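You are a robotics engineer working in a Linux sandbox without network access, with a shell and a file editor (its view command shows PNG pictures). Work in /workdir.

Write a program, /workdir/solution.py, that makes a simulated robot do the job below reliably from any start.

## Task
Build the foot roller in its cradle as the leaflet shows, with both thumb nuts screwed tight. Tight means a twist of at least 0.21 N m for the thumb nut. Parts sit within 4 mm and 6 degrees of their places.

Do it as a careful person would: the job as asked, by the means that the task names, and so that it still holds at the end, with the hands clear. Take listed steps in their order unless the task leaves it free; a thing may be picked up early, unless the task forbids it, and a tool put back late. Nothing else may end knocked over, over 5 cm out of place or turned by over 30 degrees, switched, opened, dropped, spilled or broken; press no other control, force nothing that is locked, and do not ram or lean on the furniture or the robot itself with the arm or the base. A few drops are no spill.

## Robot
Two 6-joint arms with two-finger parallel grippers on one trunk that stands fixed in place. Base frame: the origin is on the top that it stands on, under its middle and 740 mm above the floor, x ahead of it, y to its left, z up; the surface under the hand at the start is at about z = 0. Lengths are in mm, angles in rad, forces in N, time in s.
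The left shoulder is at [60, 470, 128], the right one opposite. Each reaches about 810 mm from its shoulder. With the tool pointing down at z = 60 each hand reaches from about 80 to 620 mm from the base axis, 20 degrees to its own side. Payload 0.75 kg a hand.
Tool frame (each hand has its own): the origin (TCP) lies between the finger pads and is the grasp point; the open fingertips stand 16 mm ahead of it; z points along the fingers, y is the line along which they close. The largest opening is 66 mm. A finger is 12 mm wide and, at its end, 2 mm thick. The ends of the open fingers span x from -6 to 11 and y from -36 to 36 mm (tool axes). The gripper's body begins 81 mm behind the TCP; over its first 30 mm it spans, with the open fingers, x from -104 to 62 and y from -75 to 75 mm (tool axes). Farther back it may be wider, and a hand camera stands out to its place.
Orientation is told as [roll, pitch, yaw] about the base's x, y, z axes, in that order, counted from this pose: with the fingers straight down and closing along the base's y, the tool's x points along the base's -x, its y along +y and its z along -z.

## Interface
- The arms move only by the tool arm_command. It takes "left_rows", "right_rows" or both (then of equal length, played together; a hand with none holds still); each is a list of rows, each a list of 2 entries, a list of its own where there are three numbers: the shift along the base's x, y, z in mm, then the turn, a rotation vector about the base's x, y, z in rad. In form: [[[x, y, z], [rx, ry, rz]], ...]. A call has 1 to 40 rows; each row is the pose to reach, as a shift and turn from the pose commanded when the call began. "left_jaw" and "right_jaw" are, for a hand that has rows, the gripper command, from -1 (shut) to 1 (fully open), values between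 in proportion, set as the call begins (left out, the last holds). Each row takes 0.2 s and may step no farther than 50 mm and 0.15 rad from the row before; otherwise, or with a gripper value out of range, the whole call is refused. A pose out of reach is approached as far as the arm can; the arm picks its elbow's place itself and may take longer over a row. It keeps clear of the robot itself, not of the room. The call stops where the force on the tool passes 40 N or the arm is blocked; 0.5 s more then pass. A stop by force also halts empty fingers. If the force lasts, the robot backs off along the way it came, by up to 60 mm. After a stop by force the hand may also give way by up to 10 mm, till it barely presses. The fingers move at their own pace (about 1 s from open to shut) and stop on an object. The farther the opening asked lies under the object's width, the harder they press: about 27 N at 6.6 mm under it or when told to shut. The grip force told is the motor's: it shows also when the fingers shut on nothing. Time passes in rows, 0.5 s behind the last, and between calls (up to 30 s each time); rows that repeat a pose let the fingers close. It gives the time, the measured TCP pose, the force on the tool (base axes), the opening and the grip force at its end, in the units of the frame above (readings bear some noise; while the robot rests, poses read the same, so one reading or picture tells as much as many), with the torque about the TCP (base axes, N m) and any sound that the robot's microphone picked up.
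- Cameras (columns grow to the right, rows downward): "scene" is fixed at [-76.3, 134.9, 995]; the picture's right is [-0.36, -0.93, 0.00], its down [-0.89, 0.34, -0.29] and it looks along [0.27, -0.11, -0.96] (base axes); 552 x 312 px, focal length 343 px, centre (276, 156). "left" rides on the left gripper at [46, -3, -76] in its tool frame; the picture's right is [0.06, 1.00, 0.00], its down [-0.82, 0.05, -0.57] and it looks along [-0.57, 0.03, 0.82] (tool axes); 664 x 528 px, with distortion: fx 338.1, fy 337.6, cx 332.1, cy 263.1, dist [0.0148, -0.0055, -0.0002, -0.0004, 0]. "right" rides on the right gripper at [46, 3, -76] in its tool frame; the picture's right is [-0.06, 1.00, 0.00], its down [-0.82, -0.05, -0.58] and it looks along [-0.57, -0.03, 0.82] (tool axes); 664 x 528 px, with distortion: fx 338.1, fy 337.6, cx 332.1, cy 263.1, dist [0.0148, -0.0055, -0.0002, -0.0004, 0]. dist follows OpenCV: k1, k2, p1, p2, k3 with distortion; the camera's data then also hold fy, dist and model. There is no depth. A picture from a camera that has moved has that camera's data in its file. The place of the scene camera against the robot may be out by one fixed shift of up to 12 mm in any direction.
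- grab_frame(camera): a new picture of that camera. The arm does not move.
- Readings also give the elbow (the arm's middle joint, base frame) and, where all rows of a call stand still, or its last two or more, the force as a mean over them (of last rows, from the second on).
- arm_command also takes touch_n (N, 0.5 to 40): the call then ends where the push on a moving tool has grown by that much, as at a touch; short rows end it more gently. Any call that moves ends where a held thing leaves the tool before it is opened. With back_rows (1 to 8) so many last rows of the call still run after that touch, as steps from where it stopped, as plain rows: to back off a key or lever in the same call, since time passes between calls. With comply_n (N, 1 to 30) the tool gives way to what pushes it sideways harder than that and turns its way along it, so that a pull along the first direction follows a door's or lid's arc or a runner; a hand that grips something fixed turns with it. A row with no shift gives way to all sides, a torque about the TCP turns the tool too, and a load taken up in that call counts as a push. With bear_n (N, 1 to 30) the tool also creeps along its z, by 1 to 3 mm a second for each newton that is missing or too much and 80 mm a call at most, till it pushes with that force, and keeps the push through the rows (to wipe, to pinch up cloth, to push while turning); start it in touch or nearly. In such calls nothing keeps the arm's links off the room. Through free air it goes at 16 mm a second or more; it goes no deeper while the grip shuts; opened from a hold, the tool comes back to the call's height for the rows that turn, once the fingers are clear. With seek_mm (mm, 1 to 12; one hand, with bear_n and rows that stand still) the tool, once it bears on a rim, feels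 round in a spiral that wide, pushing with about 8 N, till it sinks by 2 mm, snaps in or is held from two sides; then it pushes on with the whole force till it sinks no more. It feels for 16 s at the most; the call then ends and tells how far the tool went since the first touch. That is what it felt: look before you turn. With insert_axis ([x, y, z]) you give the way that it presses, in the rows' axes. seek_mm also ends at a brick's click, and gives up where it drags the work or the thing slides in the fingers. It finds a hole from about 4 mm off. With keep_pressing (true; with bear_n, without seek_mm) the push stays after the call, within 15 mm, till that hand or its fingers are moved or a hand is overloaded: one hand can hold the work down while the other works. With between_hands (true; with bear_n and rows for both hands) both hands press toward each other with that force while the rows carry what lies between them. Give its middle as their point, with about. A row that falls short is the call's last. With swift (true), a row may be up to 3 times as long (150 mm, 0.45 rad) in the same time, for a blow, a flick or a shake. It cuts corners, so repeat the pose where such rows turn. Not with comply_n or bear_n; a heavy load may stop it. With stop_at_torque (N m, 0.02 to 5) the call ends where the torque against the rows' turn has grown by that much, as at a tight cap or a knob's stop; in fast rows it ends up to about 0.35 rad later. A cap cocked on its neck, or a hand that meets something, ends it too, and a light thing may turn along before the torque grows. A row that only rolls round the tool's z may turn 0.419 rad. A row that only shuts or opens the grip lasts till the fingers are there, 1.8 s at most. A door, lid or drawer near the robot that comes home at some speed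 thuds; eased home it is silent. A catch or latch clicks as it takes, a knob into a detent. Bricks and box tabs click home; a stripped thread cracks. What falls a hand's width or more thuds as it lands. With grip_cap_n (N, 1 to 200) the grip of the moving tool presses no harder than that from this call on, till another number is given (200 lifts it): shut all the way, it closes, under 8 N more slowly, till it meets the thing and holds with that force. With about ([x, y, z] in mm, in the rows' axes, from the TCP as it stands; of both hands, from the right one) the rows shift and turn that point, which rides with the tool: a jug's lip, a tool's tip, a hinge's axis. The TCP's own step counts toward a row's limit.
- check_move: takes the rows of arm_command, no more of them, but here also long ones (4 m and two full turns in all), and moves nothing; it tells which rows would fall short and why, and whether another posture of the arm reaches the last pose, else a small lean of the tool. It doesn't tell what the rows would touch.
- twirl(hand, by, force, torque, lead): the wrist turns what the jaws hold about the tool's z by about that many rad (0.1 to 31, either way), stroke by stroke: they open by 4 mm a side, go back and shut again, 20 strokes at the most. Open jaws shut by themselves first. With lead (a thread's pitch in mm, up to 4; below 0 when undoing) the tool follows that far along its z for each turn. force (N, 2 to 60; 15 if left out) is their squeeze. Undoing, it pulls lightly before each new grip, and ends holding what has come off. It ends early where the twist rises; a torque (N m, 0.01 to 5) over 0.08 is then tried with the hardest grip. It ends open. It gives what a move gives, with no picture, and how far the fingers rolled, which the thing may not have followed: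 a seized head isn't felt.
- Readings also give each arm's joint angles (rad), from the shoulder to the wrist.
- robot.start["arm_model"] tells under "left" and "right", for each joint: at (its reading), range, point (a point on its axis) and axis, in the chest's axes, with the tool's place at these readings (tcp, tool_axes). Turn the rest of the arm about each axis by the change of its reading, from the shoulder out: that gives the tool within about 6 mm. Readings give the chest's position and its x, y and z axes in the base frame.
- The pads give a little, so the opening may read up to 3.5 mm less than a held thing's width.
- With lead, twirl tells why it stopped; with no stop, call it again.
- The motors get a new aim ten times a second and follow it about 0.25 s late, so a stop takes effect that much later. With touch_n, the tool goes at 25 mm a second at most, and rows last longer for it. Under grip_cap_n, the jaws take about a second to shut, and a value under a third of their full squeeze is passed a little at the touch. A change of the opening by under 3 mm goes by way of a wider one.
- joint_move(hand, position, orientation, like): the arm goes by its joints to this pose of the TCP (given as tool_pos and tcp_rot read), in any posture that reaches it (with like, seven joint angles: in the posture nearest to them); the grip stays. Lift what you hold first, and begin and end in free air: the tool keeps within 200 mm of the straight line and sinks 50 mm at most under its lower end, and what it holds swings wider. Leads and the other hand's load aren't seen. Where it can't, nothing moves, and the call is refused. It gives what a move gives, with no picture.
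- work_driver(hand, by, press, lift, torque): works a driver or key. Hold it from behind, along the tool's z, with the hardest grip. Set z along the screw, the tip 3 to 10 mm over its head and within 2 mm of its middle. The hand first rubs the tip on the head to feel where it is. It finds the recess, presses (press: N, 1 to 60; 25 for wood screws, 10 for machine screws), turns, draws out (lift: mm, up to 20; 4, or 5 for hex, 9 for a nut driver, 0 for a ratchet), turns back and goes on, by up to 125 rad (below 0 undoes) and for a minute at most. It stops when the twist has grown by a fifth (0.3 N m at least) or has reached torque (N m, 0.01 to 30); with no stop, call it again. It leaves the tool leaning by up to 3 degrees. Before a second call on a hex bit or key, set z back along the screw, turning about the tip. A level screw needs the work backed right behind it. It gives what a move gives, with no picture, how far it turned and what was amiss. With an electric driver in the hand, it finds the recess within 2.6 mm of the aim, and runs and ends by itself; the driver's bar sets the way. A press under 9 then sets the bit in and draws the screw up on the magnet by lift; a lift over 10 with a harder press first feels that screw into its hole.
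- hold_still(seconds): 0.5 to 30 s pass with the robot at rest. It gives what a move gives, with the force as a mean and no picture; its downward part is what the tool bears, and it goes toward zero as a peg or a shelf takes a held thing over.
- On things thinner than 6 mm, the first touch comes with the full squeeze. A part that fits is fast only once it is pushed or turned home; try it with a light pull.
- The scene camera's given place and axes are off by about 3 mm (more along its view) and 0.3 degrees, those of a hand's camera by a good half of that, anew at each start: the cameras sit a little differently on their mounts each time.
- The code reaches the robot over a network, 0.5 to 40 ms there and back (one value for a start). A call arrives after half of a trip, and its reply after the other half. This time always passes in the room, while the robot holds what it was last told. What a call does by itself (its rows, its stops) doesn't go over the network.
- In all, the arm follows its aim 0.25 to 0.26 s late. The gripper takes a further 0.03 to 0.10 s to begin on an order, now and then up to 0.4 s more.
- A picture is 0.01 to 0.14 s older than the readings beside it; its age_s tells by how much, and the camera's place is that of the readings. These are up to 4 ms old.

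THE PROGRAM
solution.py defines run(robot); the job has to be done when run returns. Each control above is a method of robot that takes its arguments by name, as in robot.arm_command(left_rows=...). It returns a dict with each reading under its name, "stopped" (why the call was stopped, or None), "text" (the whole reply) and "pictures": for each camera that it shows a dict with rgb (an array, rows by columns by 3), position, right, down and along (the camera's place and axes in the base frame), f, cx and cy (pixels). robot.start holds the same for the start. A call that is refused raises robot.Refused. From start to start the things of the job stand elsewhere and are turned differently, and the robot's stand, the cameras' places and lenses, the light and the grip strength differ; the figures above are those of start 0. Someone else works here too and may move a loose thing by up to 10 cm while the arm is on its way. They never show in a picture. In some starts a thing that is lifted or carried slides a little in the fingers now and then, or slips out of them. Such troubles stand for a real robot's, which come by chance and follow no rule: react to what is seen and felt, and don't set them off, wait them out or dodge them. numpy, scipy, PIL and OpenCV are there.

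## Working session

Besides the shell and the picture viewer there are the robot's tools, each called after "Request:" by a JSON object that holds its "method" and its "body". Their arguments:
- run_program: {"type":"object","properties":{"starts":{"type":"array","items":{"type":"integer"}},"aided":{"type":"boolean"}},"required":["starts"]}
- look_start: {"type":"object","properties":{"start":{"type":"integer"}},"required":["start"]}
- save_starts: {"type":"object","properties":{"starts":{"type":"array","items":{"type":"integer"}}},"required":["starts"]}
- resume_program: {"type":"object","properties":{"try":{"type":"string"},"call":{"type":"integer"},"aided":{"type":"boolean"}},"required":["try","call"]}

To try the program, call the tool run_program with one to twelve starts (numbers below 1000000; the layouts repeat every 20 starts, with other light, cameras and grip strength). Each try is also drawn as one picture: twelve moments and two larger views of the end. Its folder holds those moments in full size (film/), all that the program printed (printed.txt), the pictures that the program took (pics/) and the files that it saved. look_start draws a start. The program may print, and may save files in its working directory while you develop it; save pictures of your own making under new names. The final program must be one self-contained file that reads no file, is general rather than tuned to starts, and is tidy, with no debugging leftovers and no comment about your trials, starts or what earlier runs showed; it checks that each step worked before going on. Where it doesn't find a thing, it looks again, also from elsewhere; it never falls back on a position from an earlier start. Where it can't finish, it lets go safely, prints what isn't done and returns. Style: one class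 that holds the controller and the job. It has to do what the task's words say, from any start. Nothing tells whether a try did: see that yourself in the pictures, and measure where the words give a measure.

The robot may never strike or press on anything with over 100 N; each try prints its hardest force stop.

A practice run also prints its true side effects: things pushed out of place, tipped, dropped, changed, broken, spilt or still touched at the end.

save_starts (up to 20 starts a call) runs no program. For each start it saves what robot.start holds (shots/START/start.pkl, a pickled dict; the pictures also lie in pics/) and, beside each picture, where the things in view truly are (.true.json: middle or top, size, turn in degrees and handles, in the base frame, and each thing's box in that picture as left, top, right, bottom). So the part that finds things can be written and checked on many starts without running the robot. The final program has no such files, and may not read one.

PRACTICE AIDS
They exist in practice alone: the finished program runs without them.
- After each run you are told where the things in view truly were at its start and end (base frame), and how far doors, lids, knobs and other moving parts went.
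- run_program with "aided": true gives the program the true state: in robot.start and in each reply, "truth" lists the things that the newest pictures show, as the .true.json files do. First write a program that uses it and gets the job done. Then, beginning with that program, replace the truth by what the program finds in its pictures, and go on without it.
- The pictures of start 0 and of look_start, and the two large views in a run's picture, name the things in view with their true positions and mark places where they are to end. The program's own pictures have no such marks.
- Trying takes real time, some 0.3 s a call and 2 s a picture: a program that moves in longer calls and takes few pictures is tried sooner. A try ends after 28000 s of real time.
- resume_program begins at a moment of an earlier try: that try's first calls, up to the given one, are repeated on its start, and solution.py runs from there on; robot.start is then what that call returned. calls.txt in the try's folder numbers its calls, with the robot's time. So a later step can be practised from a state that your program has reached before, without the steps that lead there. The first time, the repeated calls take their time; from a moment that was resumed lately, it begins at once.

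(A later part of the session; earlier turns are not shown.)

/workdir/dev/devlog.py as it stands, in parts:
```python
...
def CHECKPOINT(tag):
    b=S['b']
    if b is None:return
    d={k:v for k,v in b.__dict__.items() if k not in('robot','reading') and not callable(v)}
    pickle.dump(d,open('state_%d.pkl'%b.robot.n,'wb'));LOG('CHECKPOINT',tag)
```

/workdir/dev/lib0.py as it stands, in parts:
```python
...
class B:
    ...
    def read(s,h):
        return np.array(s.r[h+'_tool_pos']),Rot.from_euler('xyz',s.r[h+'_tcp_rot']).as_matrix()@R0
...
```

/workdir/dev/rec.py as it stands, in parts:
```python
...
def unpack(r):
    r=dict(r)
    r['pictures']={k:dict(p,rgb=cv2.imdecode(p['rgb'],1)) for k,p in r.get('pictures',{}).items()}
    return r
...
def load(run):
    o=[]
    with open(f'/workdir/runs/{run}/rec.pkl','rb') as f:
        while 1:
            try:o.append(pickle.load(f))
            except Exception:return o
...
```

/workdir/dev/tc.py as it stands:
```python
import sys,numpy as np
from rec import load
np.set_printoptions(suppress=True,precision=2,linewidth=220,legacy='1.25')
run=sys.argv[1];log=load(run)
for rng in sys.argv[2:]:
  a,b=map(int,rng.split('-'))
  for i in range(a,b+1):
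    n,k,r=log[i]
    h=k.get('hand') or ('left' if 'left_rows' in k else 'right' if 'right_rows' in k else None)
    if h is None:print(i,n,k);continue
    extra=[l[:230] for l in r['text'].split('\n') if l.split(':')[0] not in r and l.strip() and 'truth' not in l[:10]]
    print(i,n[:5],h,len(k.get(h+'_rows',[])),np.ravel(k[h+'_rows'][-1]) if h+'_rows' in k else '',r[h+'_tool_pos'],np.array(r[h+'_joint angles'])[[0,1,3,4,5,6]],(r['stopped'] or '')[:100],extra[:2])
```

Request:
{"method": "run_program", "body": {"starts": [73,85,87,88,89,90,91,92,94,95,100,103], "aided": true}}

```text
start 73: the program ran to its end; ended at 966 s after 618 calls; force stops 1, the hardest at 47 N; side effects: fr base tipped; picture: runs/022_start73/film.png
truly, at the start (base frame, mm): upper cheek middle [554.0, -265.0, 7.0], turned 175.0 degrees; axle middle [380.0, 359.0, 69.0], turned -91.0 degrees; axle middle [379.0, 314.0, 69.0], turned -91.0 degrees; axle middle [378.0, 269.0, 69.0], turned -91.0 degrees; ribbed roller middle [353.0, 83.0, 25.0], turned 78.0 degrees; ribbed roller middle [395.0, 146.0, 25.0], turned -95.0 degrees; ribbed roller middle [90.0, 195.0, 25.0], turned 31.0 degrees; ribbed roller middle [258.0, 256.0, 25.0], turned -100.0 degrees; fluted bead middle [196.0, -321.0, 16.0], turned 82.0 degrees; fluted bead middle [354.0, -177.0, 16.0], turned 164.0 degrees; fluted bead middle [386.0, -317.0, 16.0], turned 48.0 degrees; thumb nut middle [154.0, -106.0, 11.0], turned 11.0 degrees; thumb nut middle [202.0, -23.0, 11.0], turned 173.0 degrees; roller frame middle [280.0, 30.0, 81.0], turned -90.0 degrees; axle holder middle [379.0, 314.0, 18.0], turned -91.0 degrees; roller leaflet middle [573.0, 59.0, 133.0], turned -90.0 degrees
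truly, at the end (base frame, mm): upper cheek middle [441.0, -48.0, 25.0], turned -110.0 degrees; ribbed roller middle [427.0, 6.0, 29.0], turned -146.0 degrees; ribbed roller middle [349.0, -64.0, 39.0], turned -99.0 degrees; ribbed roller middle [396.0, -80.0, 30.0], turned 101.0 degrees; ribbed roller middle [382.0, 22.0, 38.0], turned -101.0 degrees; fluted bead middle [419.0, -40.0, 28.0], turned 114.0 degrees; fluted bead middle [359.0, -18.0, 40.0], turned -89.0 degrees; fluted bead middle [389.0, -29.0, 34.0], turned 67.0 degrees; thumb nut middle [429.0, -132.0, 21.0], turned 79.0 degrees; thumb nut middle [347.0, 135.0, 15.0], turned -89.0 degrees; axle holder middle [369.0, 320.0, 18.0], turned -92.0 degrees; roller frame middle [393.0, -30.0, 34.0], turned -110.0 degrees
Not done (no nut is found within reach). Still to be fitted: nut.

start 85: the program ran to its end; ended at 981 s after 675 calls; force stops 0; side effects: none; picture: runs/022_start85/film.png
truly, at the start (base frame, mm): upper cheek middle [416.0, -297.0, 7.0], turned -167.0 degrees; axle middle [410.0, 311.0, 69.0], turned -96.0 degrees; axle middle [405.0, 266.0, 69.0], turned -96.0 degrees; axle middle [401.0, 221.0, 69.0], turned -96.0 degrees; ribbed roller middle [370.0, 109.0, 25.0], turned -180.0 degrees; ribbed roller middle [157.0, 220.0, 25.0], turned 115.0 degrees; ribbed roller middle [328.0, 218.0, 25.0], turned -72.0 degrees; ribbed roller middle [290.0, 397.0, 25.0], turned -150.0 degrees; fluted bead middle [359.0, -137.0, 16.0], turned -62.0 degrees; fluted bead middle [407.0, 22.0, 16.0], turned -23.0 degrees; fluted bead middle [21.0, -179.0, 16.0], turned -34.0 degrees; thumb nut middle [172.0, -278.0, 11.0], turned -46.0 degrees; thumb nut middle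 [221.0, -216.0, 11.0], turned 0.0 degrees; roller frame middle [280.0, 30.0, 81.0], turned -90.0 degrees; axle holder middle [406.0, 266.0, 18.0], turned -96.0 degrees; roller leaflet middle [565.0, 59.0, 133.0], turned -87.0 degrees
truly, at the end (base frame, mm): upper cheek middle [280.0, 29.0, 133.0], turned -90.0 degrees; axle middle [280.0, 76.0, 76.0], turned -160.0 degrees; axle middle [280.0, 30.0, 76.0], turned -102.0 degrees; ribbed roller middle [280.0, 75.0, 100.0], turned 122.0 degrees; ribbed roller middle [280.0, -17.0, 51.0], turned 90.0 degrees; ribbed roller middle [280.0, -16.0, 100.0], turned -156.0 degrees; ribbed roller middle [280.0, 75.0, 51.0], turned 138.0 degrees; fluted bead middle [280.0, 29.0, 42.0], turned -53.0 degrees; fluted bead middle [279.0, 29.0, 75.0], turned -47.0 degrees; thumb nut middle [280.0, 113.0, 150.0], turned -81.0 degrees; thumb nut middle [280.0, -53.0, 150.0], turned 51.0 degrees; axle holder middle [398.0, 269.0, 18.0], turned -96.0 degrees; roller frame middle [280.0, 30.0, 81.0], turned -90.0 degrees
The foot roller is built and both thumb nuts are tight.

start 87: the program ran to its end; ended at 845 s after 578 calls; force stops 0; side effects: none; picture: runs/022_start87/film.png
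truly, at the start (base frame, mm): upper cheek middle [393.0, -199.0, 7.0], turned -109.0 degrees; axle middle [370.0, 323.0, 69.0], turned -113.0 degrees; axle middle [353.0, 281.0, 69.0], turned -113.0 degrees; axle middle [335.0, 240.0, 69.0], turned -113.0 degrees; ribbed roller middle [175.0, 109.0, 25.0], turned -89.0 degrees; ribbed roller middle [230.0, 299.0, 25.0], turned 120.0 degrees; ribbed roller middle [397.0, 70.0, 25.0], turned -129.0 degrees; fluted bead middle [292.0, -166.0, 16.0], turned -89.0 degrees; fluted bead middle [187.0, -235.0, 16.0], turned 64.0 degrees; fluted bead middle [262.0, -369.0, 16.0], turned 79.0 degrees; thumb nut middle [175.0, -355.0, 11.0], turned 81.0 degrees; thumb nut middle [187.0, -134.0, 11.0], turned 51.0 degrees; roller frame middle [280.0, 30.0, 81.0], turned -90.0 degrees; axle holder middle [353.0, 282.0, 18.0], turned -113.0 degrees; roller leaflet middle [566.0, 16.0, 133.0], turned -88.0 degrees
truly, at the end (base frame, mm): upper cheek middle [281.0, 31.0, 133.0], turned -90.0 degrees; axle middle [281.0, 76.0, 76.0], turned 179.0 degrees; axle middle [280.0, 30.0, 76.0], turned -101.0 degrees; ribbed roller middle [281.0, -15.0, 100.0], turned -77.0 degrees; ribbed roller middle [281.0, 76.0, 100.0], turned 51.0 degrees; ribbed roller middle [280.0, -16.0, 51.0], turned 75.0 degrees; ribbed roller middle [280.0, 76.0, 51.0], turned -172.0 degrees; fluted bead middle [281.0, 30.0, 42.0], turned -50.0 degrees; fluted bead middle [281.0, 30.0, 75.0], turned 64.0 degrees; fluted bead middle [281.0, 30.0, 108.0], turned 91.0 degrees; thumb nut middle [280.0, 113.0, 150.0], turned 83.0 degrees; thumb nut middle [280.0, -53.0, 150.0], turned 27.0 degrees; axle holder middle [346.0, 286.0, 18.0], turned -113.0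 degrees; roller frame middle [280.0, 30.0, 81.0], turned -90.0 degrees
The foot roller is built and both thumb nuts are tight.

start 88: the program ran to its end; ended at 961 s after 595 calls; force stops 0; side effects: none; picture: runs/022_start88/film.png
truly, at the start (base frame, mm): upper cheek middle [382.0, -230.0, 7.0], turned 90.0 degrees; axle middle [387.0, 352.0, 69.0], turned -94.0 degrees; axle middle [384.0, 307.0, 69.0], turned -94.0 degrees; axle middle [381.0, 262.0, 69.0], turned -94.0 degrees; ribbed roller middle [375.0, 116.0, 25.0], turned 174.0 degrees; ribbed roller middle [256.0, 221.0, 25.0], turned -54.0 degrees; ribbed roller middle [263.0, 396.0, 25.0], turned 166.0 degrees; ribbed roller middle [102.0, 91.0, 25.0], turned -87.0 degrees; fluted bead middle [389.0, -26.0, 16.0], turned -9.0 degrees; fluted bead middle [217.0, -192.0, 16.0], turned 65.0 degrees; fluted bead middle [272.0, -324.0, 16.0], turned -108.0 degrees; thumb nut middle [155.0, -295.0, 11.0], turned 177.0 degrees; roller frame middle [280.0, 30.0, 81.0], turned -90.0 degrees; axle holder middle [384.0, 307.0, 18.0], turned -94.0 degrees; roller leaflet middle [567.0, 52.0, 133.0], turned -87.0 degrees
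truly, at the end (base frame, mm): upper cheek middle [281.0, 29.0, 133.0], turned 90.0 degrees; axle middle [280.0, 76.0, 76.0], turned -169.0 degrees; axle middle [280.0, 30.0, 76.0], turned -101.0 degrees; ribbed roller middle [281.0, 75.0, 100.0], turned 119.0 degrees; ribbed roller middle [280.0, -17.0, 100.0], turned -100.0 degrees; ribbed roller middle [281.0, 75.0, 51.0], turned 103.0 degrees; ribbed roller middle [281.0, -16.0, 51.0], turned -82.0 degrees; fluted bead middle [281.0, 29.0, 42.0], turned -68.0 degrees; fluted bead middle [280.0, 29.0, 75.0], turned 103.0 degrees; fluted bead middle [280.0, 30.0, 108.0], turned -74.0 degrees; thumb nut middle [280.0, -53.0, 150.0], turned 139.0 degrees; thumb nut middle [280.0, 113.0, 150.0], turned 171.0 degrees; axle holder middle [376.0, 310.0, 18.0], turned -95.0 degrees; roller frame middle [280.0, 30.0, 81.0], turned -90.0 degrees
The foot roller is built and both thumb nuts are tight.

start 89: the program ran to its end; ended at 637 s after 428 calls; force stops 0; side effects: none; picture: runs/022_start89/film.png
truly, at the start (base frame, mm): upper cheek middle [393.0, -276.0, 7.0], turned -89.0 degrees; axle middle [378.0, 306.0, 69.0], turned -100.0 degrees; axle middle [370.0, 262.0, 69.0], turned -100.0 degrees; axle middle [362.0, 218.0, 69.0], turned -100.0 degrees; ribbed roller middle [142.0, 109.0, 25.0], turned 179.0 degrees; ribbed roller middle [257.0, 213.0, 25.0], turned -30.0 degrees; ribbed roller middle [391.0, 121.0, 25.0], turned 141.0 degrees; ribbed roller middle [195.0, 309.0, 25.0], turned -121.0 degrees; fluted bead middle [136.0, 25.0, 16.0], turned 81.0 degrees; fluted bead middle [213.0, -246.0, 16.0], turned -83.0 degrees; fluted bead middle [389.0, -61.0, 16.0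], turned -113.0 degrees; thumb nut middle [14.0, -231.0, 11.0], turned -39.0 degrees; thumb nut middle [200.0, -188.0, 11.0], turned -68.0 degrees; roller frame middle [280.0, 30.0, 81.0], turned -90.0 degrees; roller leaflet middle [569.0, 30.0, 133.0], turned -90.0 degrees; axle holder middle [370.0, 262.0, 18.0], turned -100.0 degrees
truly, at the end (base frame, mm): upper cheek middle [280.0, 30.0, 133.0], turned -90.0 degrees; axle middle [279.0, -17.0, 76.0], turned -102.0 degrees; ribbed roller middle [281.0, 75.0, 51.0], turned 166.0 degrees; ribbed roller middle [279.0, -17.0, 51.0], turned 98.0 degrees; thumb nut middle [285.0, -53.0, 158.0], turned -48.0 degrees; thumb nut middle [200.0, -188.0, 11.0], turned -68.0 degrees; axle holder middle [360.0, 267.0, 18.0], turned -102.0 degrees; roller frame middle [280.0, 30.0, 81.0], turned -90.0 degrees
Not done (the nut is not where it was). Still to be fitted: nut, nut.

start 90: the program ran to its end; ended at 915 s after 838 calls; force stops 0; side effects: none; picture: runs/022_start90/film.png
truly, at the start (base frame, mm): upper cheek middle [473.0, -303.0, 7.0], turned 1.0 degrees; axle middle [358.0, 263.0, 69.0], turned -63.0 degrees; axle middle [378.0, 223.0, 69.0], turned -63.0 degrees; axle middle [399.0, 183.0, 69.0], turned -63.0 degrees; ribbed roller middle [313.0, 378.0, 25.0], turned -147.0 degrees; ribbed roller middle [483.0, 407.0, 25.0], turned -142.0 degrees; ribbed roller middle [409.0, 52.0, 25.0], turned 15.0 degrees; fluted bead middle [344.0, -219.0, 16.0], turned 105.0 degrees; fluted bead middle [253.0, -393.0, 16.0], turned 95.0 degrees; fluted bead middle [470.0, -2.0, 16.0], turned -179.0 degrees; thumb nut middle [232.0, -240.0, 11.0], turned 157.0 degrees; thumb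 nut middle [158.0, -28.0, 11.0], turned 143.0 degrees; axle holder middle [378.0, 223.0, 18.0], turned -63.0 degrees; roller frame middle [330.0, -20.0, 81.0], turned -90.0 degrees; roller leaflet middle [621.0, -15.0, 133.0], turned -90.0 degrees
truly, at the end (base frame, mm): upper cheek middle [473.0, -303.0, 7.0], turned 1.0 degrees; axle middle [330.0, -66.0, 76.0], turned -101.0 degrees; axle middle [329.0, -17.0, 76.0], turned -116.0 degrees; axle middle [330.0, 26.0, 76.0], turned -114.0 degrees; ribbed roller middle [329.0, 26.0, 51.0], turned 143.0 degrees; ribbed roller middle [330.0, -66.0, 51.0], turned -16.0 degrees; ribbed roller middle [331.0, -67.0, 100.0], turned 150.0 degrees; ribbed roller middle [330.0, 25.0, 100.0], turned -98.0 degrees; fluted bead middle [329.0, -17.0, 75.0], turned 144.0 degrees; fluted bead middle [460.0, -13.0, 16.0], turned -180.0 degrees; thumb nut middle [232.0, -240.0, 11.0], turned 157.0 degrees; axle holder middle [371.0, 228.0, 18.0], turned -62.0 degrees; roller frame middle [330.0, -20.0, 81.0], turned -90.0 degrees
Not done (the bead does not go in). Still to be fitted: bead, cheek, nut, nut.

start 91: the program ran to its end; ended at 1144 s after 727 calls; force stops 1, the hardest at 46 N; side effects: fr base tipped; picture: runs/022_start91/film.png
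truly, at the start (base frame, mm): upper cheek middle [390.0, -285.0, 7.0], turned -65.0 degrees; axle middle [415.0, 323.0, 69.0], turned -97.0 degrees; axle middle [410.0, 279.0, 69.0], turned -97.0 degrees; axle middle [405.0, 234.0, 69.0], turned -97.0 degrees; ribbed roller middle [207.0, 447.0, 25.0], turned 59.0 degrees; ribbed roller middle [353.0, -59.0, 25.0], turned 2.0 degrees; ribbed roller middle [423.0, 104.0, 25.0], turned 114.0 degrees; ribbed roller middle [356.0, 147.0, 25.0], turned -110.0 degrees; fluted bead middle [403.0, 42.0, 16.0], turned 5.0 degrees; fluted bead middle [245.0, -304.0, 16.0], turned -65.0 degrees; thumb nut middle [269.0, -198.0, 11.0], turned 53.0 degrees; roller frame middle [280.0, 30.0, 81.0], turned -90.0 degrees; roller leaflet middle [572.0, 42.0, 133.0], turned -89.0 degrees; axle holder middle [410.0, 279.0, 18.0], turned -97.0 degrees
truly, at the end (base frame, mm): upper cheek middle [432.0, -24.0, 25.0], turned -130.0 degrees; ribbed roller middle [342.0, -7.0, 39.0], turned -138.0 degrees; ribbed roller middle [379.0, -38.0, 30.0], turned 42.0 degrees; ribbed roller middle [401.0, 64.0, 38.0], turned 39.0 degrees; ribbed roller middle [439.0, 32.0, 29.0], turned -46.0 degrees; fluted bead middle [366.0, 33.0, 40.0], turned -139.0 degrees; fluted bead middle [390.0, 12.0, 34.0], turned -154.0 degrees; fluted bead middle [415.0, -9.0, 28.0], turned -141.0 degrees; thumb nut middle [424.0, 11.0, 49.0], turned 180.0 degrees; thumb nut middle [391.0, -98.0, 21.0], turned -135.0 degrees; axle holder middle [402.0, 283.0, 18.0], turned -98.0 degrees; roller frame middle [393.0, 10.0, 34.0], turned -130.0 degrees
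Not done (no nut is found within reach). Still to be fitted: nut.

start 92: the program ran to its end; ended at 901 s after 592 calls; force stops 0; side effects: none; picture: runs/022_start92/film.png
truly, at the start (base frame, mm): upper cheek middle [328.0, -381.0, 7.0], turned 170.0 degrees; axle middle [311.0, 197.0, 69.0], turned -86.0 degrees; axle middle [314.0, 152.0, 69.0], turned -86.0 degrees; axle middle [317.0, 107.0, 69.0], turned -86.0 degrees; ribbed roller middle [105.0, -33.0, 25.0], turned 17.0 degrees; ribbed roller middle [122.0, 115.0, 25.0], turned 101.0 degrees; ribbed roller middle [169.0, 225.0, 25.0], turned -63.0 degrees; fluted bead middle [324.0, -155.0, 16.0], turned -141.0 degrees; fluted bead middle [71.0, -213.0, 16.0], turned 30.0 degrees; fluted bead middle [380.0, -67.0, 16.0], turned 73.0 degrees; thumb nut middle [252.0, -290.0, 11.0], turned 136.0 degrees; thumb nut middle [402.0, -256.0, 11.0], turned 7.0 degrees; roller frame middle [230.0, -20.0, 81.0], turned -90.0 degrees; axle holder middle [314.0, 152.0, 18.0], turned -86.0 degrees; roller leaflet middle [521.0, -7.0, 133.0], turned -89.0 degrees
truly, at the end (base frame, mm): upper cheek middle [231.0, -19.0, 133.0], turned -90.0 degrees; axle middle [230.0, -65.0, 76.0], turned -97.0 degrees; axle middle [231.0, 26.0, 76.0], turned -124.0 degrees; axle middle [230.0, -19.0, 76.0], turned -100.0 degrees; ribbed roller middle [230.0, -65.0, 51.0], turned 154.0 degrees; ribbed roller middle [230.0, 26.0, 51.0], turned 81.0 degrees; ribbed roller middle [231.0, 26.0, 100.0], turned 122.0 degrees; ribbed roller middle [231.0, -66.0, 100.0], turned -79.0 degrees; fluted bead middle [231.0, -19.0, 75.0], turned -97.0 degrees; fluted bead middle [231.0, -19.0, 42.0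], turned 27.0 degrees; fluted bead middle [231.0, -19.0, 108.0], turned 105.0 degrees; thumb nut middle [230.0, -103.0, 150.0], turned 160.0 degrees; thumb nut middle [230.0, 63.0, 150.0], turned -103.0 degrees; axle holder middle [308.0, 157.0, 18.0], turned -86.0 degrees
The foot roller is built and both thumb nuts are tight.

start 94: the program ran to its end; ended at 788 s after 510 calls; force stops 0; side effects: none; picture: runs/022_start94/film.png
truly, at the start (base frame, mm): upper cheek middle [368.0, -283.0, 7.0], turned -77.0 degrees; axle middle [369.0, 241.0, 69.0], turned -85.0 degrees; axle middle [373.0, 197.0, 69.0], turned -85.0 degrees; axle middle [377.0, 152.0, 69.0], turned -85.0 degrees; ribbed roller middle [297.0, 257.0, 25.0], turned 80.0 degrees; ribbed roller middle [303.0, 442.0, 25.0], turned -12.0 degrees; ribbed roller middle [226.0, 261.0, 25.0], turned -155.0 degrees; ribbed roller middle [190.0, 109.0, 25.0], turned 160.0 degrees; fluted bead middle [108.0, -239.0, 16.0], turned -144.0 degrees; fluted bead middle [187.0, -127.0, 16.0], turned -152.0 degrees; fluted bead middle [560.0, -201.0, 16.0], turned 109.0 degrees; thumb nut middle [278.0, -177.0, 11.0], turned 0.0 degrees; thumb nut middle [368.0, -62.0, 11.0], turned -176.0 degrees; axle holder middle [373.0, 197.0, 18.0], turned -85.0 degrees; roller frame middle [280.0, 30.0, 81.0], turned -90.0 degrees; roller leaflet middle [567.0, 103.0, 133.0], turned -87.0 degrees
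truly, at the end (base frame, mm): upper cheek middle [280.0, 31.0, 133.0], turned -90.0 degrees; axle middle [280.0, 76.0, 76.0], turned -102.0 degrees; axle middle [280.0, 30.0, 76.0], turned -103.0 degrees; axle middle [280.0, -16.0, 76.0], turned -101.0 degrees; ribbed roller middle [280.0, 76.0, 51.0], turned -89.0 degrees; ribbed roller middle [281.0, -16.0, 51.0], turned 170.0 degrees; fluted bead middle [279.0, 31.0, 75.0], turned 138.0 degrees; fluted bead middle [279.0, 31.0, 42.0], turned -134.0 degrees; thumb nut middle [293.0, -35.0, 155.0], turned 178.0 degrees; thumb nut middle [368.0, -62.0, 11.0], turned -176.0 degrees; axle holder middle [368.0, 201.0, 18.0], turned -85.0 degrees; roller leaflet middle [567.0, 103.0, 133.0], turned -87.0 degrees; roller frame middle [280.0, 30.0, 81.0], turned -90.0 degrees
Not done (the nut is not where it was). Still to be fitted: nut, nut.

start 95: the program ran to its end; ended at 854 s after 560 calls; force stops 0; side effects: none; picture: runs/022_start95/film.png
truly, at the start (base frame, mm): upper cheek middle [507.0, -453.0, 7.0], turned 175.0 degrees; axle middle [461.0, 212.0, 69.0], turned -104.0 degrees; axle middle [451.0, 169.0, 69.0], turned -104.0 degrees; axle middle [440.0, 125.0, 69.0], turned -104.0 degrees; ribbed roller middle [320.0, 185.0, 25.0], turned 152.0 degrees; ribbed roller middle [389.0, 311.0, 25.0], turned -80.0 degrees; ribbed roller middle [466.0, 347.0, 25.0], turned -18.0 degrees; ribbed roller middle [268.0, 316.0, 25.0], turned -63.0 degrees; fluted bead middle [121.0, -166.0, 16.0], turned -75.0 degrees; fluted bead middle [228.0, -243.0, 16.0], turned 10.0 degrees; fluted bead middle [338.0, -412.0, 16.0], turned -179.0 degrees; thumb nut middle [394.0, 4.0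, 11.0], turned -51.0 degrees; thumb nut middle [161.0, -11.0, 11.0], turned -162.0 degrees; roller frame middle [330.0, -20.0, 81.0], turned -90.0 degrees; axle holder middle [451.0, 169.0, 18.0], turned -104.0 degrees; roller leaflet middle [533.0, -144.0, 133.0], turned -91.0 degrees
truly, at the end (base frame, mm): upper cheek middle [330.0, -20.0, 133.0], turned -90.0 degrees; axle middle [330.0, -20.0, 76.0], turned -111.0 degrees; axle middle [330.0, 27.0, 76.0], turned -127.0 degrees; ribbed roller middle [329.0, -65.0, 51.0], turned 116.0 degrees; ribbed roller middle [329.0, -66.0, 100.0], turned -135.0 degrees; ribbed roller middle [330.0, 27.0, 100.0], turned -84.0 degrees; ribbed roller middle [330.0, 27.0, 51.0], turned -117.0 degrees; fluted bead middle [329.0, -19.0, 42.0], turned -65.0 degrees; fluted bead middle [330.0, -19.0, 108.0], turned 46.0 degrees; fluted bead middle [329.0, -19.0, 75.0], turned -101.0 degrees; thumb nut middle [330.0, 63.0, 150.0], turned 2.0 degrees; thumb nut middle [330.0, -103.0, 150.0], turned -171.0 degrees; axle holder middle [444.0, 172.0, 18.0], turned -103.0 degrees; roller leaflet middle [533.0, -144.0, 133.0], turned -91.0 degrees; roller frame middle [330.0, -20.0, 81.0], turned -90.0 degrees
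The foot roller is built and both thumb nuts are tight.

start 100: the program ran to its end; ended at 864 s after 580 calls; force stops 0; side effects: fr base tipped; picture: runs/022_start100/film.png
truly, at the start (base frame, mm): upper cheek middle [390.0, -213.0, 7.0], turned 97.0 degrees; axle middle [409.0, 277.0, 69.0], turned -88.0 degrees; axle middle [410.0, 232.0, 69.0], turned -88.0 degrees; axle middle [411.0, 187.0, 69.0], turned -88.0 degrees; ribbed roller middle [135.0, 80.0, 25.0], turned -159.0 degrees; ribbed roller middle [287.0, 241.0, 25.0], turned 100.0 degrees; ribbed roller middle [205.0, 318.0, 25.0], turned -134.0 degrees; ribbed roller middle [391.0, 67.0, 25.0], turned 2.0 degrees; fluted bead middle [300.0, -217.0, 16.0], turned -37.0 degrees; fluted bead middle [412.0, -70.0, 16.0], turned 108.0 degrees; fluted bead middle [181.0, -60.0, 16.0], turned -124.0 degrees; thumb nut middle [104.0, -233.0, 11.0], turned 43.0 degrees; thumb nut middle [231.0, -322.0, 11.0], turned 63.0 degrees; roller frame middle [280.0, 30.0, 81.0], turned -90.0 degrees; axle holder middle [410.0, 232.0, 18.0], turned -88.0 degrees; roller leaflet middle [568.0, 62.0, 133.0], turned -90.0 degrees
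truly, at the end (base frame, mm): upper cheek middle [232.0, 60.0, 38.0], turned 94.0 degrees; ribbed roller middle [316.0, 19.0, 39.0], turned -87.0 degrees; ribbed roller middle [311.0, 111.0, 39.0], turned 93.0 degrees; ribbed roller middle [267.0, 16.0, 39.0], turned -87.0 degrees; ribbed roller middle [261.0, 109.0, 39.0], turned -86.0 degrees; fluted bead middle [288.0, 63.0, 38.0], turned 93.0 degrees; fluted bead middle [255.0, 61.0, 39.0], turned 95.0 degrees; fluted bead middle [321.0, 65.0, 39.0], turned -87.0 degrees; thumb nut middle [220.0, -25.0, 37.0], turned 92.0 degrees; thumb nut middle [278.0, 133.0, 56.0], turned 64.0 degrees; axle holder middle [404.0, 237.0, 18.0], turned -89.0 degrees; roller frame middle [285.0, 63.0, 37.0], turned -86.0 degrees
Not done (the frame no longer stands upright in its cradle). Still to be fitted: nut.

start 103: the program ran to its end; ended at 939 s after 592 calls; force stops 0; side effects: none; picture: runs/022_start103/film.png
truly, at the start (base frame, mm): upper cheek middle [314.0, -298.0, 7.0], turned -87.0 degrees; axle middle [257.0, 224.0, 69.0], turned -108.0 degrees; axle middle [243.0, 181.0, 69.0], turned -108.0 degrees; axle middle [229.0, 138.0, 69.0], turned -108.0 degrees; ribbed roller middle [266.0, 23.0, 25.0], turned 90.0 degrees; ribbed roller middle [98.0, 106.0, 25.0], turned -99.0 degrees; ribbed roller middle [26.0, 249.0, 25.0], turned 84.0 degrees; ribbed roller middle [146.0, 234.0, 25.0], turned 55.0 degrees; fluted bead middle [287.0, -94.0, 16.0], turned 160.0 degrees; fluted bead middle [228.0, -372.0, 16.0], turned 150.0 degrees; fluted bead middle [234.0, -269.0, 16.0], turned 98.0 degrees; thumb nut middle [167.0, -303.0, 11.0], turned -23.0 degrees; thumb nut middle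 [226.0, -491.0, 11.0], turned -75.0 degrees; axle holder middle [243.0, 181.0, 18.0], turned -108.0 degrees; large dark block middle [197.0, 755.0, 10.0], turned -100.0 degrees; roller leaflet middle [463.0, -68.0, 133.0], turned -89.0 degrees
truly, at the end (base frame, mm): upper cheek middle [179.0, -69.0, 133.0], turned -90.0 degrees; axle middle [180.0, -116.0, 76.0], turned -125.0 degrees; axle middle [180.0, -70.0, 76.0], turned -114.0 degrees; axle middle [180.0, -24.0, 76.0], turned -160.0 degrees; ribbed roller middle [179.0, -115.0, 51.0], turned 135.0 degrees; ribbed roller middle [181.0, -23.0, 51.0], turned -102.0 degrees; ribbed roller middle [180.0, -116.0, 100.0], turned 95.0 degrees; ribbed roller middle [180.0, -24.0, 100.0], turned 32.0 degrees; fluted bead middle [179.0, -69.0, 75.0], turned -165.0 degrees; fluted bead middle [179.0, -69.0, 42.0], turned -162.0 degrees; fluted bead middle [179.0, -69.0, 108.0], turned 139.0 degrees; thumb nut middle [172.0, -4.0, 155.0], turned 157.0 degrees; thumb nut middle [180.0, -153.0, 150.0], turned 29.0 degrees; axle holder middle [239.0, 187.0, 18.0], turned -107.0 degrees; roller leaflet middle [463.0, -68.0, 133.0], turned -89.0 degrees; roller frame middle [180.0, -70.0, 81.0], turned -90.0 degrees
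Not done (the nut is not where it was). Still to be fitted: nut.
```

```bash
cd /workdir; cp dev/final021.py solution.py; grep -v "steer\|check frame" runs/022_start90/log.txt | awk '/PLAN axle/{c++} c>=2' | grep -v "close\|holder\|grip\|sight" | cut -c1-190 | sed 's/  */ /g' | awk 'NR<=7 || (NR>=36 && NR<=72)'
```

```text
[68 122] PLAN axle left tilt 0.01 lean 0.17 -0.16 False [382.33 222.83] False
[79 136] held [70, 85, 84, 73, 75, 75, 80, 55, 68, 48, 20] 0.86 [ 1.93 0.37 -0.59 -3.76 11.28 0.66] [334.58 -15.29 39.06] ([330.0, -17.0, 101.0], -113.0, 1, [39.0, 164.0])
[87 143] sunk [0. 0.] [ 0.51 -0.19 -5.9 ] 0.01 10.66 ([331.0, -20.0, 82.0], -113.0, 0, [20.0, 145.0])
[88 144] down 0 [0.31 0.38 0.21] -4.03 ([330.0, -19.0, 76.0], -113.0, 0, [13.0, 139.0])
[92 152] seated? axle [ 0. 0. 13.] 87 0.87 [0.11 0.35 0.13]
[92 152] CHECKPOINT axle
[92 152] PLAN axle left tilt 0.00 lean 0.00 0.00 False [400.71 184.36] False
[203 304] sunk [0. 0.] [-0.37 -0.18 -3.85] 0.02 7.89 ([330.0, 25.0, 159.0], -98.0, 1, [134.0, 184.0])
[206 307] sunk [0. 0.] [ 0.69 -0.03 -5.38] 0.03 6.30 ([330.0, 26.0, 144.0], -98.0, 1, [119.0, 169.0])
[207 309] down 0 [-0.17 -0.13 -0.07] -3.93 ([330.0, 25.0, 100.0], -98.0, 1, [75.0, 125.0])
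[211 316] seated? roller [46. 0. 75.2] 86 0.83 [-0.43 -1.05 0.58]
[211 316] CHECKPOINT roller
[211 316] PLAN bead right tilt 0.00 lean 0.08 -0.08 False [ 256.51 -392.57] False
[223 334] held [95, 95, 92, 70, 67, 67, 62, 74, 95, 92, 87] 0.96 [-0.04 -0.23 -0.56 4.27 -6.14 -0.21] [333.32 3.43 159.64] ([329.0, 2.0, 176.0], 162.0, 3, [159.0, 193.0])
[228 339] sunk [0. 0.] [-0.8 0.65 -8.5 ] 0.03 5.76 ([330.0, -21.0, 146.0], 162.0, 2, [128.0, 163.0])
[238 346] sunk [0. 0.] [-0.33 -1.03 -6.68] 0.02 5.17 ([331.0, -20.0, 135.0], 162.0, 1, [118.0, 152.0])
[239 349] down 27 [-1.23 0.23 26.9 ] 3.36 ([330.0, -21.0, 69.0], 162.0, 1, [53.0, 86.0])
[243 356] seated? bead [ 0. 0. 26.] -0.21 0.16
[243 356] CHECKPOINT bead
[243 356] PLAN bead right tilt 0.00 lean 0.08 -0.08 False [ 347.28 -219.91] False
[254 371] held [86, 85, 82, 61, 69, 67, 55, 85, 81, 84, 76] 0.85 [ 0.15 -0.21 0.69 3.98 0.18 -0.28] [335.82 4.19 157.93] ([331.0, 2.0, 174.0], 150.0, 2, [157.0, 191.0])
[258 375] sunk [0. 0.] [ -1.37 1.33 -10.95] 0.04 4.47 ([329.0, -21.0, 143.0], 150.0, 2, [126.0, 161.0])
[266 382] sunk [0. 0.] [-0.31 0.19 -7.53] 0.03 4.38 ([330.0, -20.0, 134.0], 150.0, 2, [117.0, 151.0])
[267 384] down 0 [-0.43 0.74 -0.25] -0.75 ([330.0, -20.0, 75.0], 150.0, 0, [59.0, 92.0])
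[271 392] seated? bead [ 0. 0. 58.8] -0.20 0.16
[271 392] CHECKPOINT bead
[271 392] PLAN bead right tilt 0.00 lean 0.32 -0.31 False [474.58 -0.84] False
[282 406] held [91, 91, 78, 69, 58, 44, 61, 68, 74, 92, 94] 0.91 [ -1.77 -0.09 0.17 -0.88 -19.39 0.25] [336.93 9.28 153.61] ([333.0, 9.0, 169.0], -135.0, 1, [152.0, 186.0])
[286 410] sunk [0. 0.] [2.76 0.06 0.84] 0.01 19.77 ([331.0, -18.0, 154.0], -134.0, 1, [138.0, 171.0])
[288 411] held [53, 92, 93, 68, 60, 65, 56, 71, 90, 92, 73] 0.93 [ -1.15 -0.06 1.16 -0.02 -13.56 0. ] [333.18 -20.88 141.88] ([329.0, -22.0, 158.0], -134.0, 1, [141.0, 175.0])
[290 413] sunk [-0.25 0. ] [2.93 1.59 0.45] 0.01 18.40 ([329.0, -20.0, 155.0], -134.0, 1, [138.0, 171.0])
[293 415] held [87, 87, 85, 64, 68, 64, 58, 73, 86, 85, 90] 0.87 [-0.21 -0.03 0.19 0.57 -3.03 -0.17] [333.77 -22.3 142.67] ([330.0, -24.0, 159.0], -134.0, 2, [142.0, 177.0])
[295 417] sunk [-0.25 0. ] [ 2.91 -1.21 0.52] 0.01 18.80 ([332.0, -20.0, 155.0], -134.0, 2, [138.0, 172.0])
[297 419] held [92, 90, 88, 67, 70, 64, 64, 70, 85, 91, 92] 0.90 [ 0.11 0.06 -0.15 -1. 0.16 0.29] [334.45 -22.37 143.18] ([331.0, -24.0, 159.0], -134.0, 2, [142.0, 177.0])
[299 420] sunk [-0.5 0. ] [0.44 0.03 0.53] 0.01 18.81 ([331.0, -22.0, 155.0], -134.0, 2, [138.0, 172.0])
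[301 422] held [88, 88, 88, 68, 64, 66, 65, 78, 87, 92, 92] 0.89 [-0.18 -0.07 0.19 1.28 -1.64 -0.36] [335.24 -21.5 142.42] ([331.0, -23.0, 159.0], -134.0, 2, [142.0, 176.0])
[303 424] sunk [-0.5 0. ] [ 3.11 -1.54 0.52] 0.01 18.66 ([332.0, -20.0, 155.0], -135.0, 2, [138.0, 172.0])
[305 425] held [83, 83, 84, 74, 64, 73, 72, 71, 84, 85, 92] 0.83 [-0.31 -0.02 0.23 0.54 -5.57 -0.15] [334.18 -22.56 141.36] ([330.0, -24.0, 158.0], -134.0, 2, [141.0, 176.0])
[307 427] sunk [-0.75 0. ] [1.2 0.52 0.34] 0.01 18.15 ([330.0, -22.0, 155.0], -134.0, 2, [138.0, 172.0])
[310 430] held [88, 88, 88, 70, 69, 68, 69, 75, 85, 91, 92] 0.89 [ 0.71 0.07 -0.64 -0.85 9.55 0.24] [334.48 -23.34 142.27] ([331.0, -24.0, 159.0], -134.0, 3, [141.0, 176.0])
[312 431] sunk [-1.25 -0.25] [ 2.42 -2.49 0.65] 0.02 19.10 ([333.0, -20.0, 155.0], -134.0, 3, [137.0, 172.0])
[314 433] held [90, 91, 83, 72, 69, 68, 71, 81, 87, 90, 93] 0.92 [-0.35 -0.05 0.29 0.63 -5.49 -0.18] [334.13 -22.34 141.99] ([330.0, -24.0, 158.0], -134.0, 2, [141.0, 176.0])
[316 434] sunk [-1.5 0. ] [1.82 1.11 0.62] 0.01 18.77 ([330.0, -21.0, 155.0], -134.0, 2, [138.0, 172.0])
[318 436] held [87, 88, 90, 64, 69, 70, 72, 79, 85, 91, 92] 0.89 [ 0.17 0.02 -0.16 -0.1 2.05 0.03] [334.3 -22.44 141.71] ([331.0, -24.0, 158.0], -134.0, 3, [141.0, 176.0])
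```

```bash
cd /workdir/dev; python - <<'E'
from rec import *
log=load('022_start90')
for n,(name,k,r) in enumerate(log):
    if name=='grab_frame' and 225<n<420 or n in(286,290,295,299):
        a=[t for t in r.get('truth',[]) if t['name']=='axle' and abs(t['centre'][1]+20)<10]
        if a and (n<305 or n%4==0):print(n,a[0]['centre'],a[0]['tilt'],a[0]['foot_top_z'],end=' | ')
E
echo; grep "steer" ../runs/022_start90/log.txt | awk -F'[][ ]' '$2>280 && $2<320' | cut -c1-100;  grep "SETBACK\|PLAN bead" ../runs/022_start90/log.txt | cut -c1-120 | tail -14; ls ../runs/022_start90/v02[789]* ../runs/022_start90/v03[0-9]*| xargs -n1 basename | tr '\n' ' '; grep "sunk" ../runs/022_start90/log.txt | awk -F'[][ ]' '$2>318' | sed 's/  */ /g' | cut -d']' -f2,3 | head -30 | tr '\n' ';'; python - <<'E'
from rec import *
import cv2
log=load('022_start90')
ims=[unpack(log[n][2])['pictures']['right']['rgb'][...,::-1] for n in (271,282,288)]
cv2.imwrite('/workdir/pics/h.png',np.hstack(ims))
E
```

```text
243 [330.0, -20.0, 76.0] 0 [13.0, 138.0] | 245 [330.0, -20.0, 76.0] 0 [13.0, 138.0] | 247 [330.0, -20.0, 76.0] 0 [13.0, 138.0] | 254 [330.0, -20.0, 76.0] 0 [13.0, 138.0] | 271 [331.0, -18.0, 76.0] 2 [13.0, 139.0] | 273 [331.0, -18.0, 76.0] 2 [13.0, 139.0] | 275 [331.0, -18.0, 76.0] 2 [13.0, 139.0] | 282 [331.0, -18.0, 76.0] 2 [13.0, 139.0] | 286 [331.0, -17.0, 76.0] 3 [13.0, 139.0] | 288 [331.0, -18.0, 76.0] 2 [13.0, 139.0] | 290 [331.0, -17.0, 76.0] 4 [13.0, 139.0] | 293 [331.0, -18.0, 76.0] 2 [13.0, 139.0] | 295 [332.0, -16.0, 76.0] 4 [13.0, 139.0] | 297 [331.0, -18.0, 76.0] 2 [13.0, 139.0] | 299 [332.0, -17.0, 76.0] 3 [13.0, 139.0] | 301 [331.0, -17.0, 76.0] 2 [13.0, 139.0] | 336 [331.0, -17.0, 76.0] 3 [13.0, 139.0] | 344 [331.0, -17.0, 76.0] 3 [13.0, 139.0] | 364 [331.0, -17.0, 76.0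] 2 [13.0, 139.0] | 368 [331.0, -17.0, 76.0] 2 [13.0, 139.0] | 372 [331.0, -17.0, 76.0] 3 [13.0, 139.0] | 376 [331.0, -17.0, 76.0] 3 [13.0, 139.0] | 380 [331.0, -17.0, 76.0] 3 [13.0, 139.0] | 
[284 408] steer 0 [ 1.46 -0.21] turn 0.0 z 6.50
[288 411] steer 0 [ 1.04 -0.92] turn 0.0 z 4.00
[293 415] steer 0 [0.71 0.61] turn 0.0 z 5.00
[297 419] steer 0 [-0.04  0.47] turn 0.0 z 5.20
[301 422] steer 0 [-0.78 -0.4 ] turn 0.0 z 4.50
[305 425] steer 0 [0.22 0.56] turn 0.0 z 3.60
[310 430] steer 0 [0.09 1.01] turn 0.0 z 4.40
[314 433] steer 0 [ 0.31 -0.91] turn 0.0 z 4.30
[318 436] steer 0 [ 0.4 -1. ] turn 0.0 z 3.80
[334 453] PLAN bead right tilt 0.00 lean 0.32 -0.31 False [474.22  -2.14] False
[388 501] SETBACK RuntimeError('the bead does not go in')
[397 512] PLAN bead right tilt 0.00 lean 0.32 -0.31 False [473.61  -3.25] False
[456 563] SETBACK RuntimeError('the bead does not go in')
[465 574] PLAN bead right tilt 0.00 lean 0.24 -0.24 False [470.86  -5.9 ] False
[529 630] SETBACK RuntimeError('the bead does not go in')
[543 644] PLAN bead right tilt 0.00 lean 0.32 -0.31 False [470.77  -4.97] False
[603 697] SETBACK RuntimeError('the bead does not go in')
[612 707] PLAN bead right tilt 0.00 lean 0.24 -0.24 False [469.8  -6.2] False
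[675 762] SETBACK RuntimeError('the bead does not go in')
[687 776] PLAN bead right tilt 0.00 lean 0.24 -0.24 False [468.39  -8.07] False
[748 829] SETBACK RuntimeError('the bead does not go in')
[758 841] PLAN bead right tilt 0.00 lean 0.24 -0.24 False [466.25 -10.52] False
[827 900] SETBACK RuntimeError('the bead does not go in')
v0271_check.jpg v0273_close.jpg v0275_close.jpg v0282_sight.jpg v0336_close.jpg v0338_close.jpg v0344_sight.jpg v0399_close.jpg  sunk [-2. -0.25] [ 3.15 -1.59 0.41; sunk [-2. -0.25] [1.65 0.16 0.43; sunk [0. 0.] [ 0.87 -0.24 0.73; sunk [0. 0.] [ 2.82 -1.58 0.67; sunk [-0.25 0. ] [ 4.44 -1.98 -0. ; sunk [-0.25 0. ] [2.9 0.44 0.5 ; sunk [-0.5 0. ] [ 1.45 -0.74 0.68; sunk [-1. 0.25] [ 2.29 -1.39 0.39; sunk [-1.25 0.5 ] [ 1.18 -0.28 0.44; sunk [-2. 0.75] [ 3.26 -2.52 0.55; sunk [-2. 0.75] [ 0.43 -0.26 0.35; sunk [-2.5 1. ] [0.5 0.98 0.56; sunk [0. 0.] [3.34 0.99 1.09; sunk [-0.25 0. ] [ 2.09 -0.16 0.47; sunk [-0.5 0. ] [ 4.01 -2.5 0.42; sunk [-0.5 0. ] [ 3.87 -1.37 0.58; sunk [-0.5 0. ] [1.76 0.58 0.72; sunk [-0.75 0. ] [ 3.14 -0.02 0.56; sunk [-1. 0.] [ 3.99 -1.91 0.55; sunk [-1. 0.] [3.65 0.18 0.64; sunk [-1. 0.] [ 4.55 -2.57 0.51; sunk [-1. 0.] [1.18 0.4 0.44; sunk [0. 0.] [ 2.56 -0.48 0.35; sunk [-0.25 0. ] [-0.17 0.85 1.41; sunk [-0.25 0. ] [ 3.38 -2.58 0.5 ; sunk [-0.25 0. ] [2.65 0.36 0.58; sunk [-0.5 0. ] [ 1.25 -0.45 0.93; sunk [-1. 0.] [ 0.07 -0.78 0.5 ; sunk [-2.75 0. ] [-0.17 -2.58 1.22; sunk [-3. 1.] [-0.27 -0.03 0.69;
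```

View /workdir/pics/h.png

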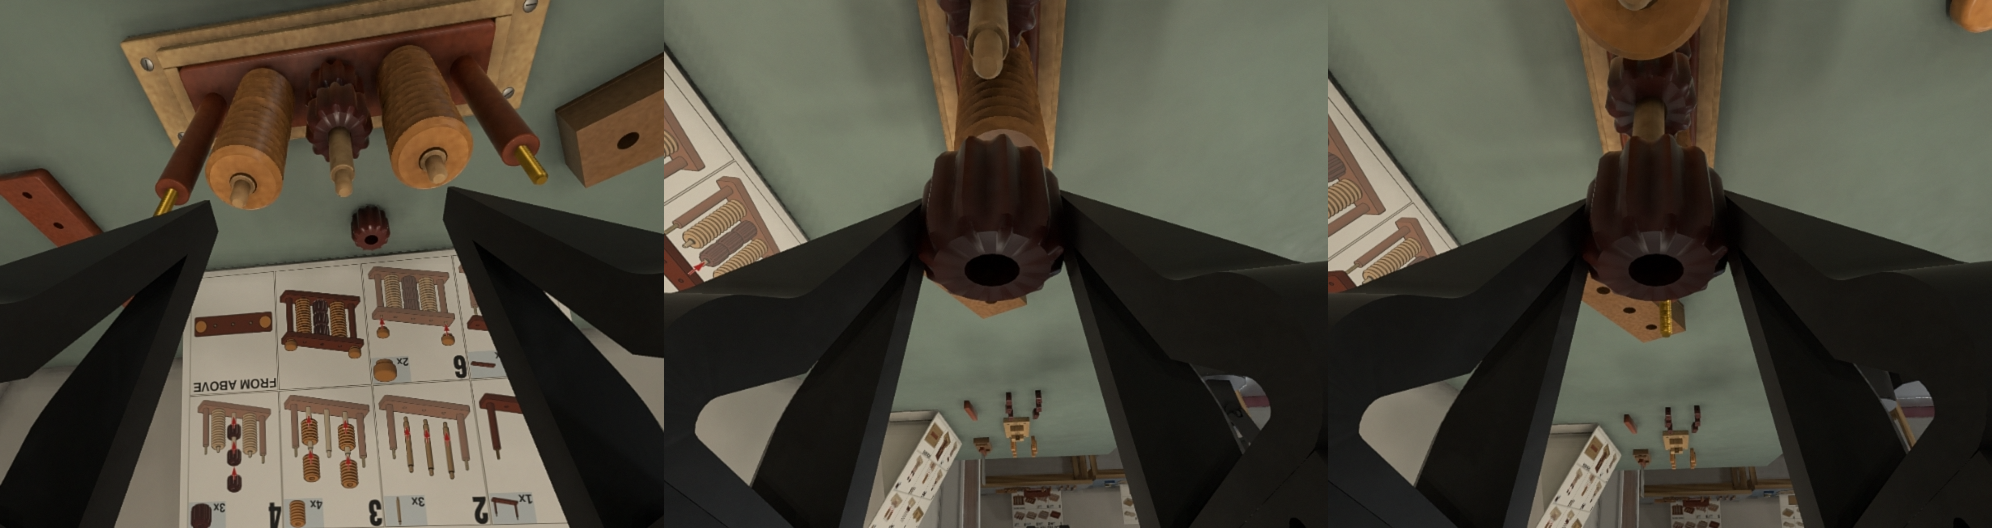

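```bash
cd /workdir/dev; cat > u5.py <<'E'
from rec import *
import glob,collections,re,os
C=collections.Counter()
for d in sorted(glob.glob('/workdir/runs/0[12]*/rec.pkl')):
    run=d.split('/')[3]
    if run[:3] not in('013','014','015','017','019','020','022'):continue
    log=load(run);txt=open(d[:-7]+'log.txt').read()
    cps=[(int(m[1]),m[2]) for m in re.finditer(r'\[(\d+) \d+\] CHECKPOINT (\w+)',txt) if m[2] in('axle','roller','bead')]
    o=[]
    for n,kind in cps:
        T=log[n][2].get('truth') or []
        A=[t for t in T if t['name']=='axle' and 12<=t['foot_top_z'][0]<=16 and t['tilt']<10]
        for t in A:C[t['tilt']]+=1
        o+=[(n,kind[0],int(t['centre'][1]),t['tilt']) for t in A if t['tilt']>=2]
    if o:print(run,o)
print(C)
E
python u5.py; python tc.py 022_start90 265-270 | cut -c1-200
```

```text
013_start26 [(317, 'b', -19, 2)]
013_start29 [(276, 'b', 29, 2)]
013_start33 [(265, 'b', 32, 2)]
013_start36 [(193, 'r', -67, 2), (215, 'r', -68, 2), (215, 'r', 25, 2), (262, 'b', -68, 2), (262, 'b', 25, 2), (287, 'b', -68, 2), (287, 'b', 25, 2), (309, 'b', -68, 2), (309, 'b', 25, 2)]
017_start40 [(256, 'b', 28, 2)]
017_start41 [(222, 'r', 74, 2), (260, 'b', 74, 2), (315, 'b', 74, 2), (315, 'b', 31, 2), (381, 'b', 74, 2)]
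017_start46 [(210, 'r', -67, 2), (240, 'r', -67, 2), (268, 'b', -67, 2), (297, 'b', -67, 2), (325, 'b', -67, 2)]
020_start56 [(350, 'b', -20, 2)]
020_start66 [(201, 'r', -67, 2), (229, 'r', -67, 2)]
020_start67 [(214, 'r', -15, 2), (240, 'r', -15, 2), (266, 'b', -15, 2), (306, 'b', 32, 2), (306, 'b', -15, 2), (334, 'b', -15, 2)]
020_start68 [(286, 'r', -14, 2), (307, 'r', -14, 2), (330, 'b', -14, 2), (357, 'b', 32, 3), (357, 'b', -14, 2), (386, 'b', -14, 2)]
022_start103 [(288, 'b', -69, 2)]
022_start85 [(329, 'b', 28, 2), (352, 'b', 28, 2)]
022_start88 [(226, 'b', 32, 3)]
022_start90 [(271, 'b', -18, 2)]
022_start92 [(280, 'b', -17, 3)]
022_start94 [(306, 'b', 30, 2)]
Counter({0: 702, 1: 549, 2: 42, 3: 3})
265 arm_c right 1 [-0.17  0.96  0.07  0.    0.    0.  ] [332.1, -20.9, 155.7] [ 1.02  0.6   0.93  0.02  1.58 -0.51]  []
266 arm_c right 1 [  0.83   1.34 -22.82  -0.04   0.02  -0.  ] [332.7, -20.4, 143.5] [ 1.02  0.62  0.92  0.02  1.58 -0.51]  []
267 arm_c right 9 [ -1.36  -0.84 -54.02   0.02  -0.01   0.01] [331.8, -21.1, 84.5] [ 1.02  0.62  1.13  0.02  1.36 -0.52]  []
268 arm_c right 3 [0. 0. 0. 0. 0. 0.] [332.7, -19.5, 84.8] [ 1.02  0.62  1.13  0.02  1.35 -0.52]  []
269 arm_c right 7 [-0.    0.67 98.41  0.    0.   -0.01] [332.0, -19.7, 188.3] [ 1.02  0.61  0.79  0.02  1.7  -0.5 ]  []
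270 arm_c right 15 [-34.14  -4.88  24.22   0.17  -0.16  -1.64] [301.4, -22.7, 204.1] [ 1.17  0.51  0.94 -0.25  1.65  1.27]  []
```

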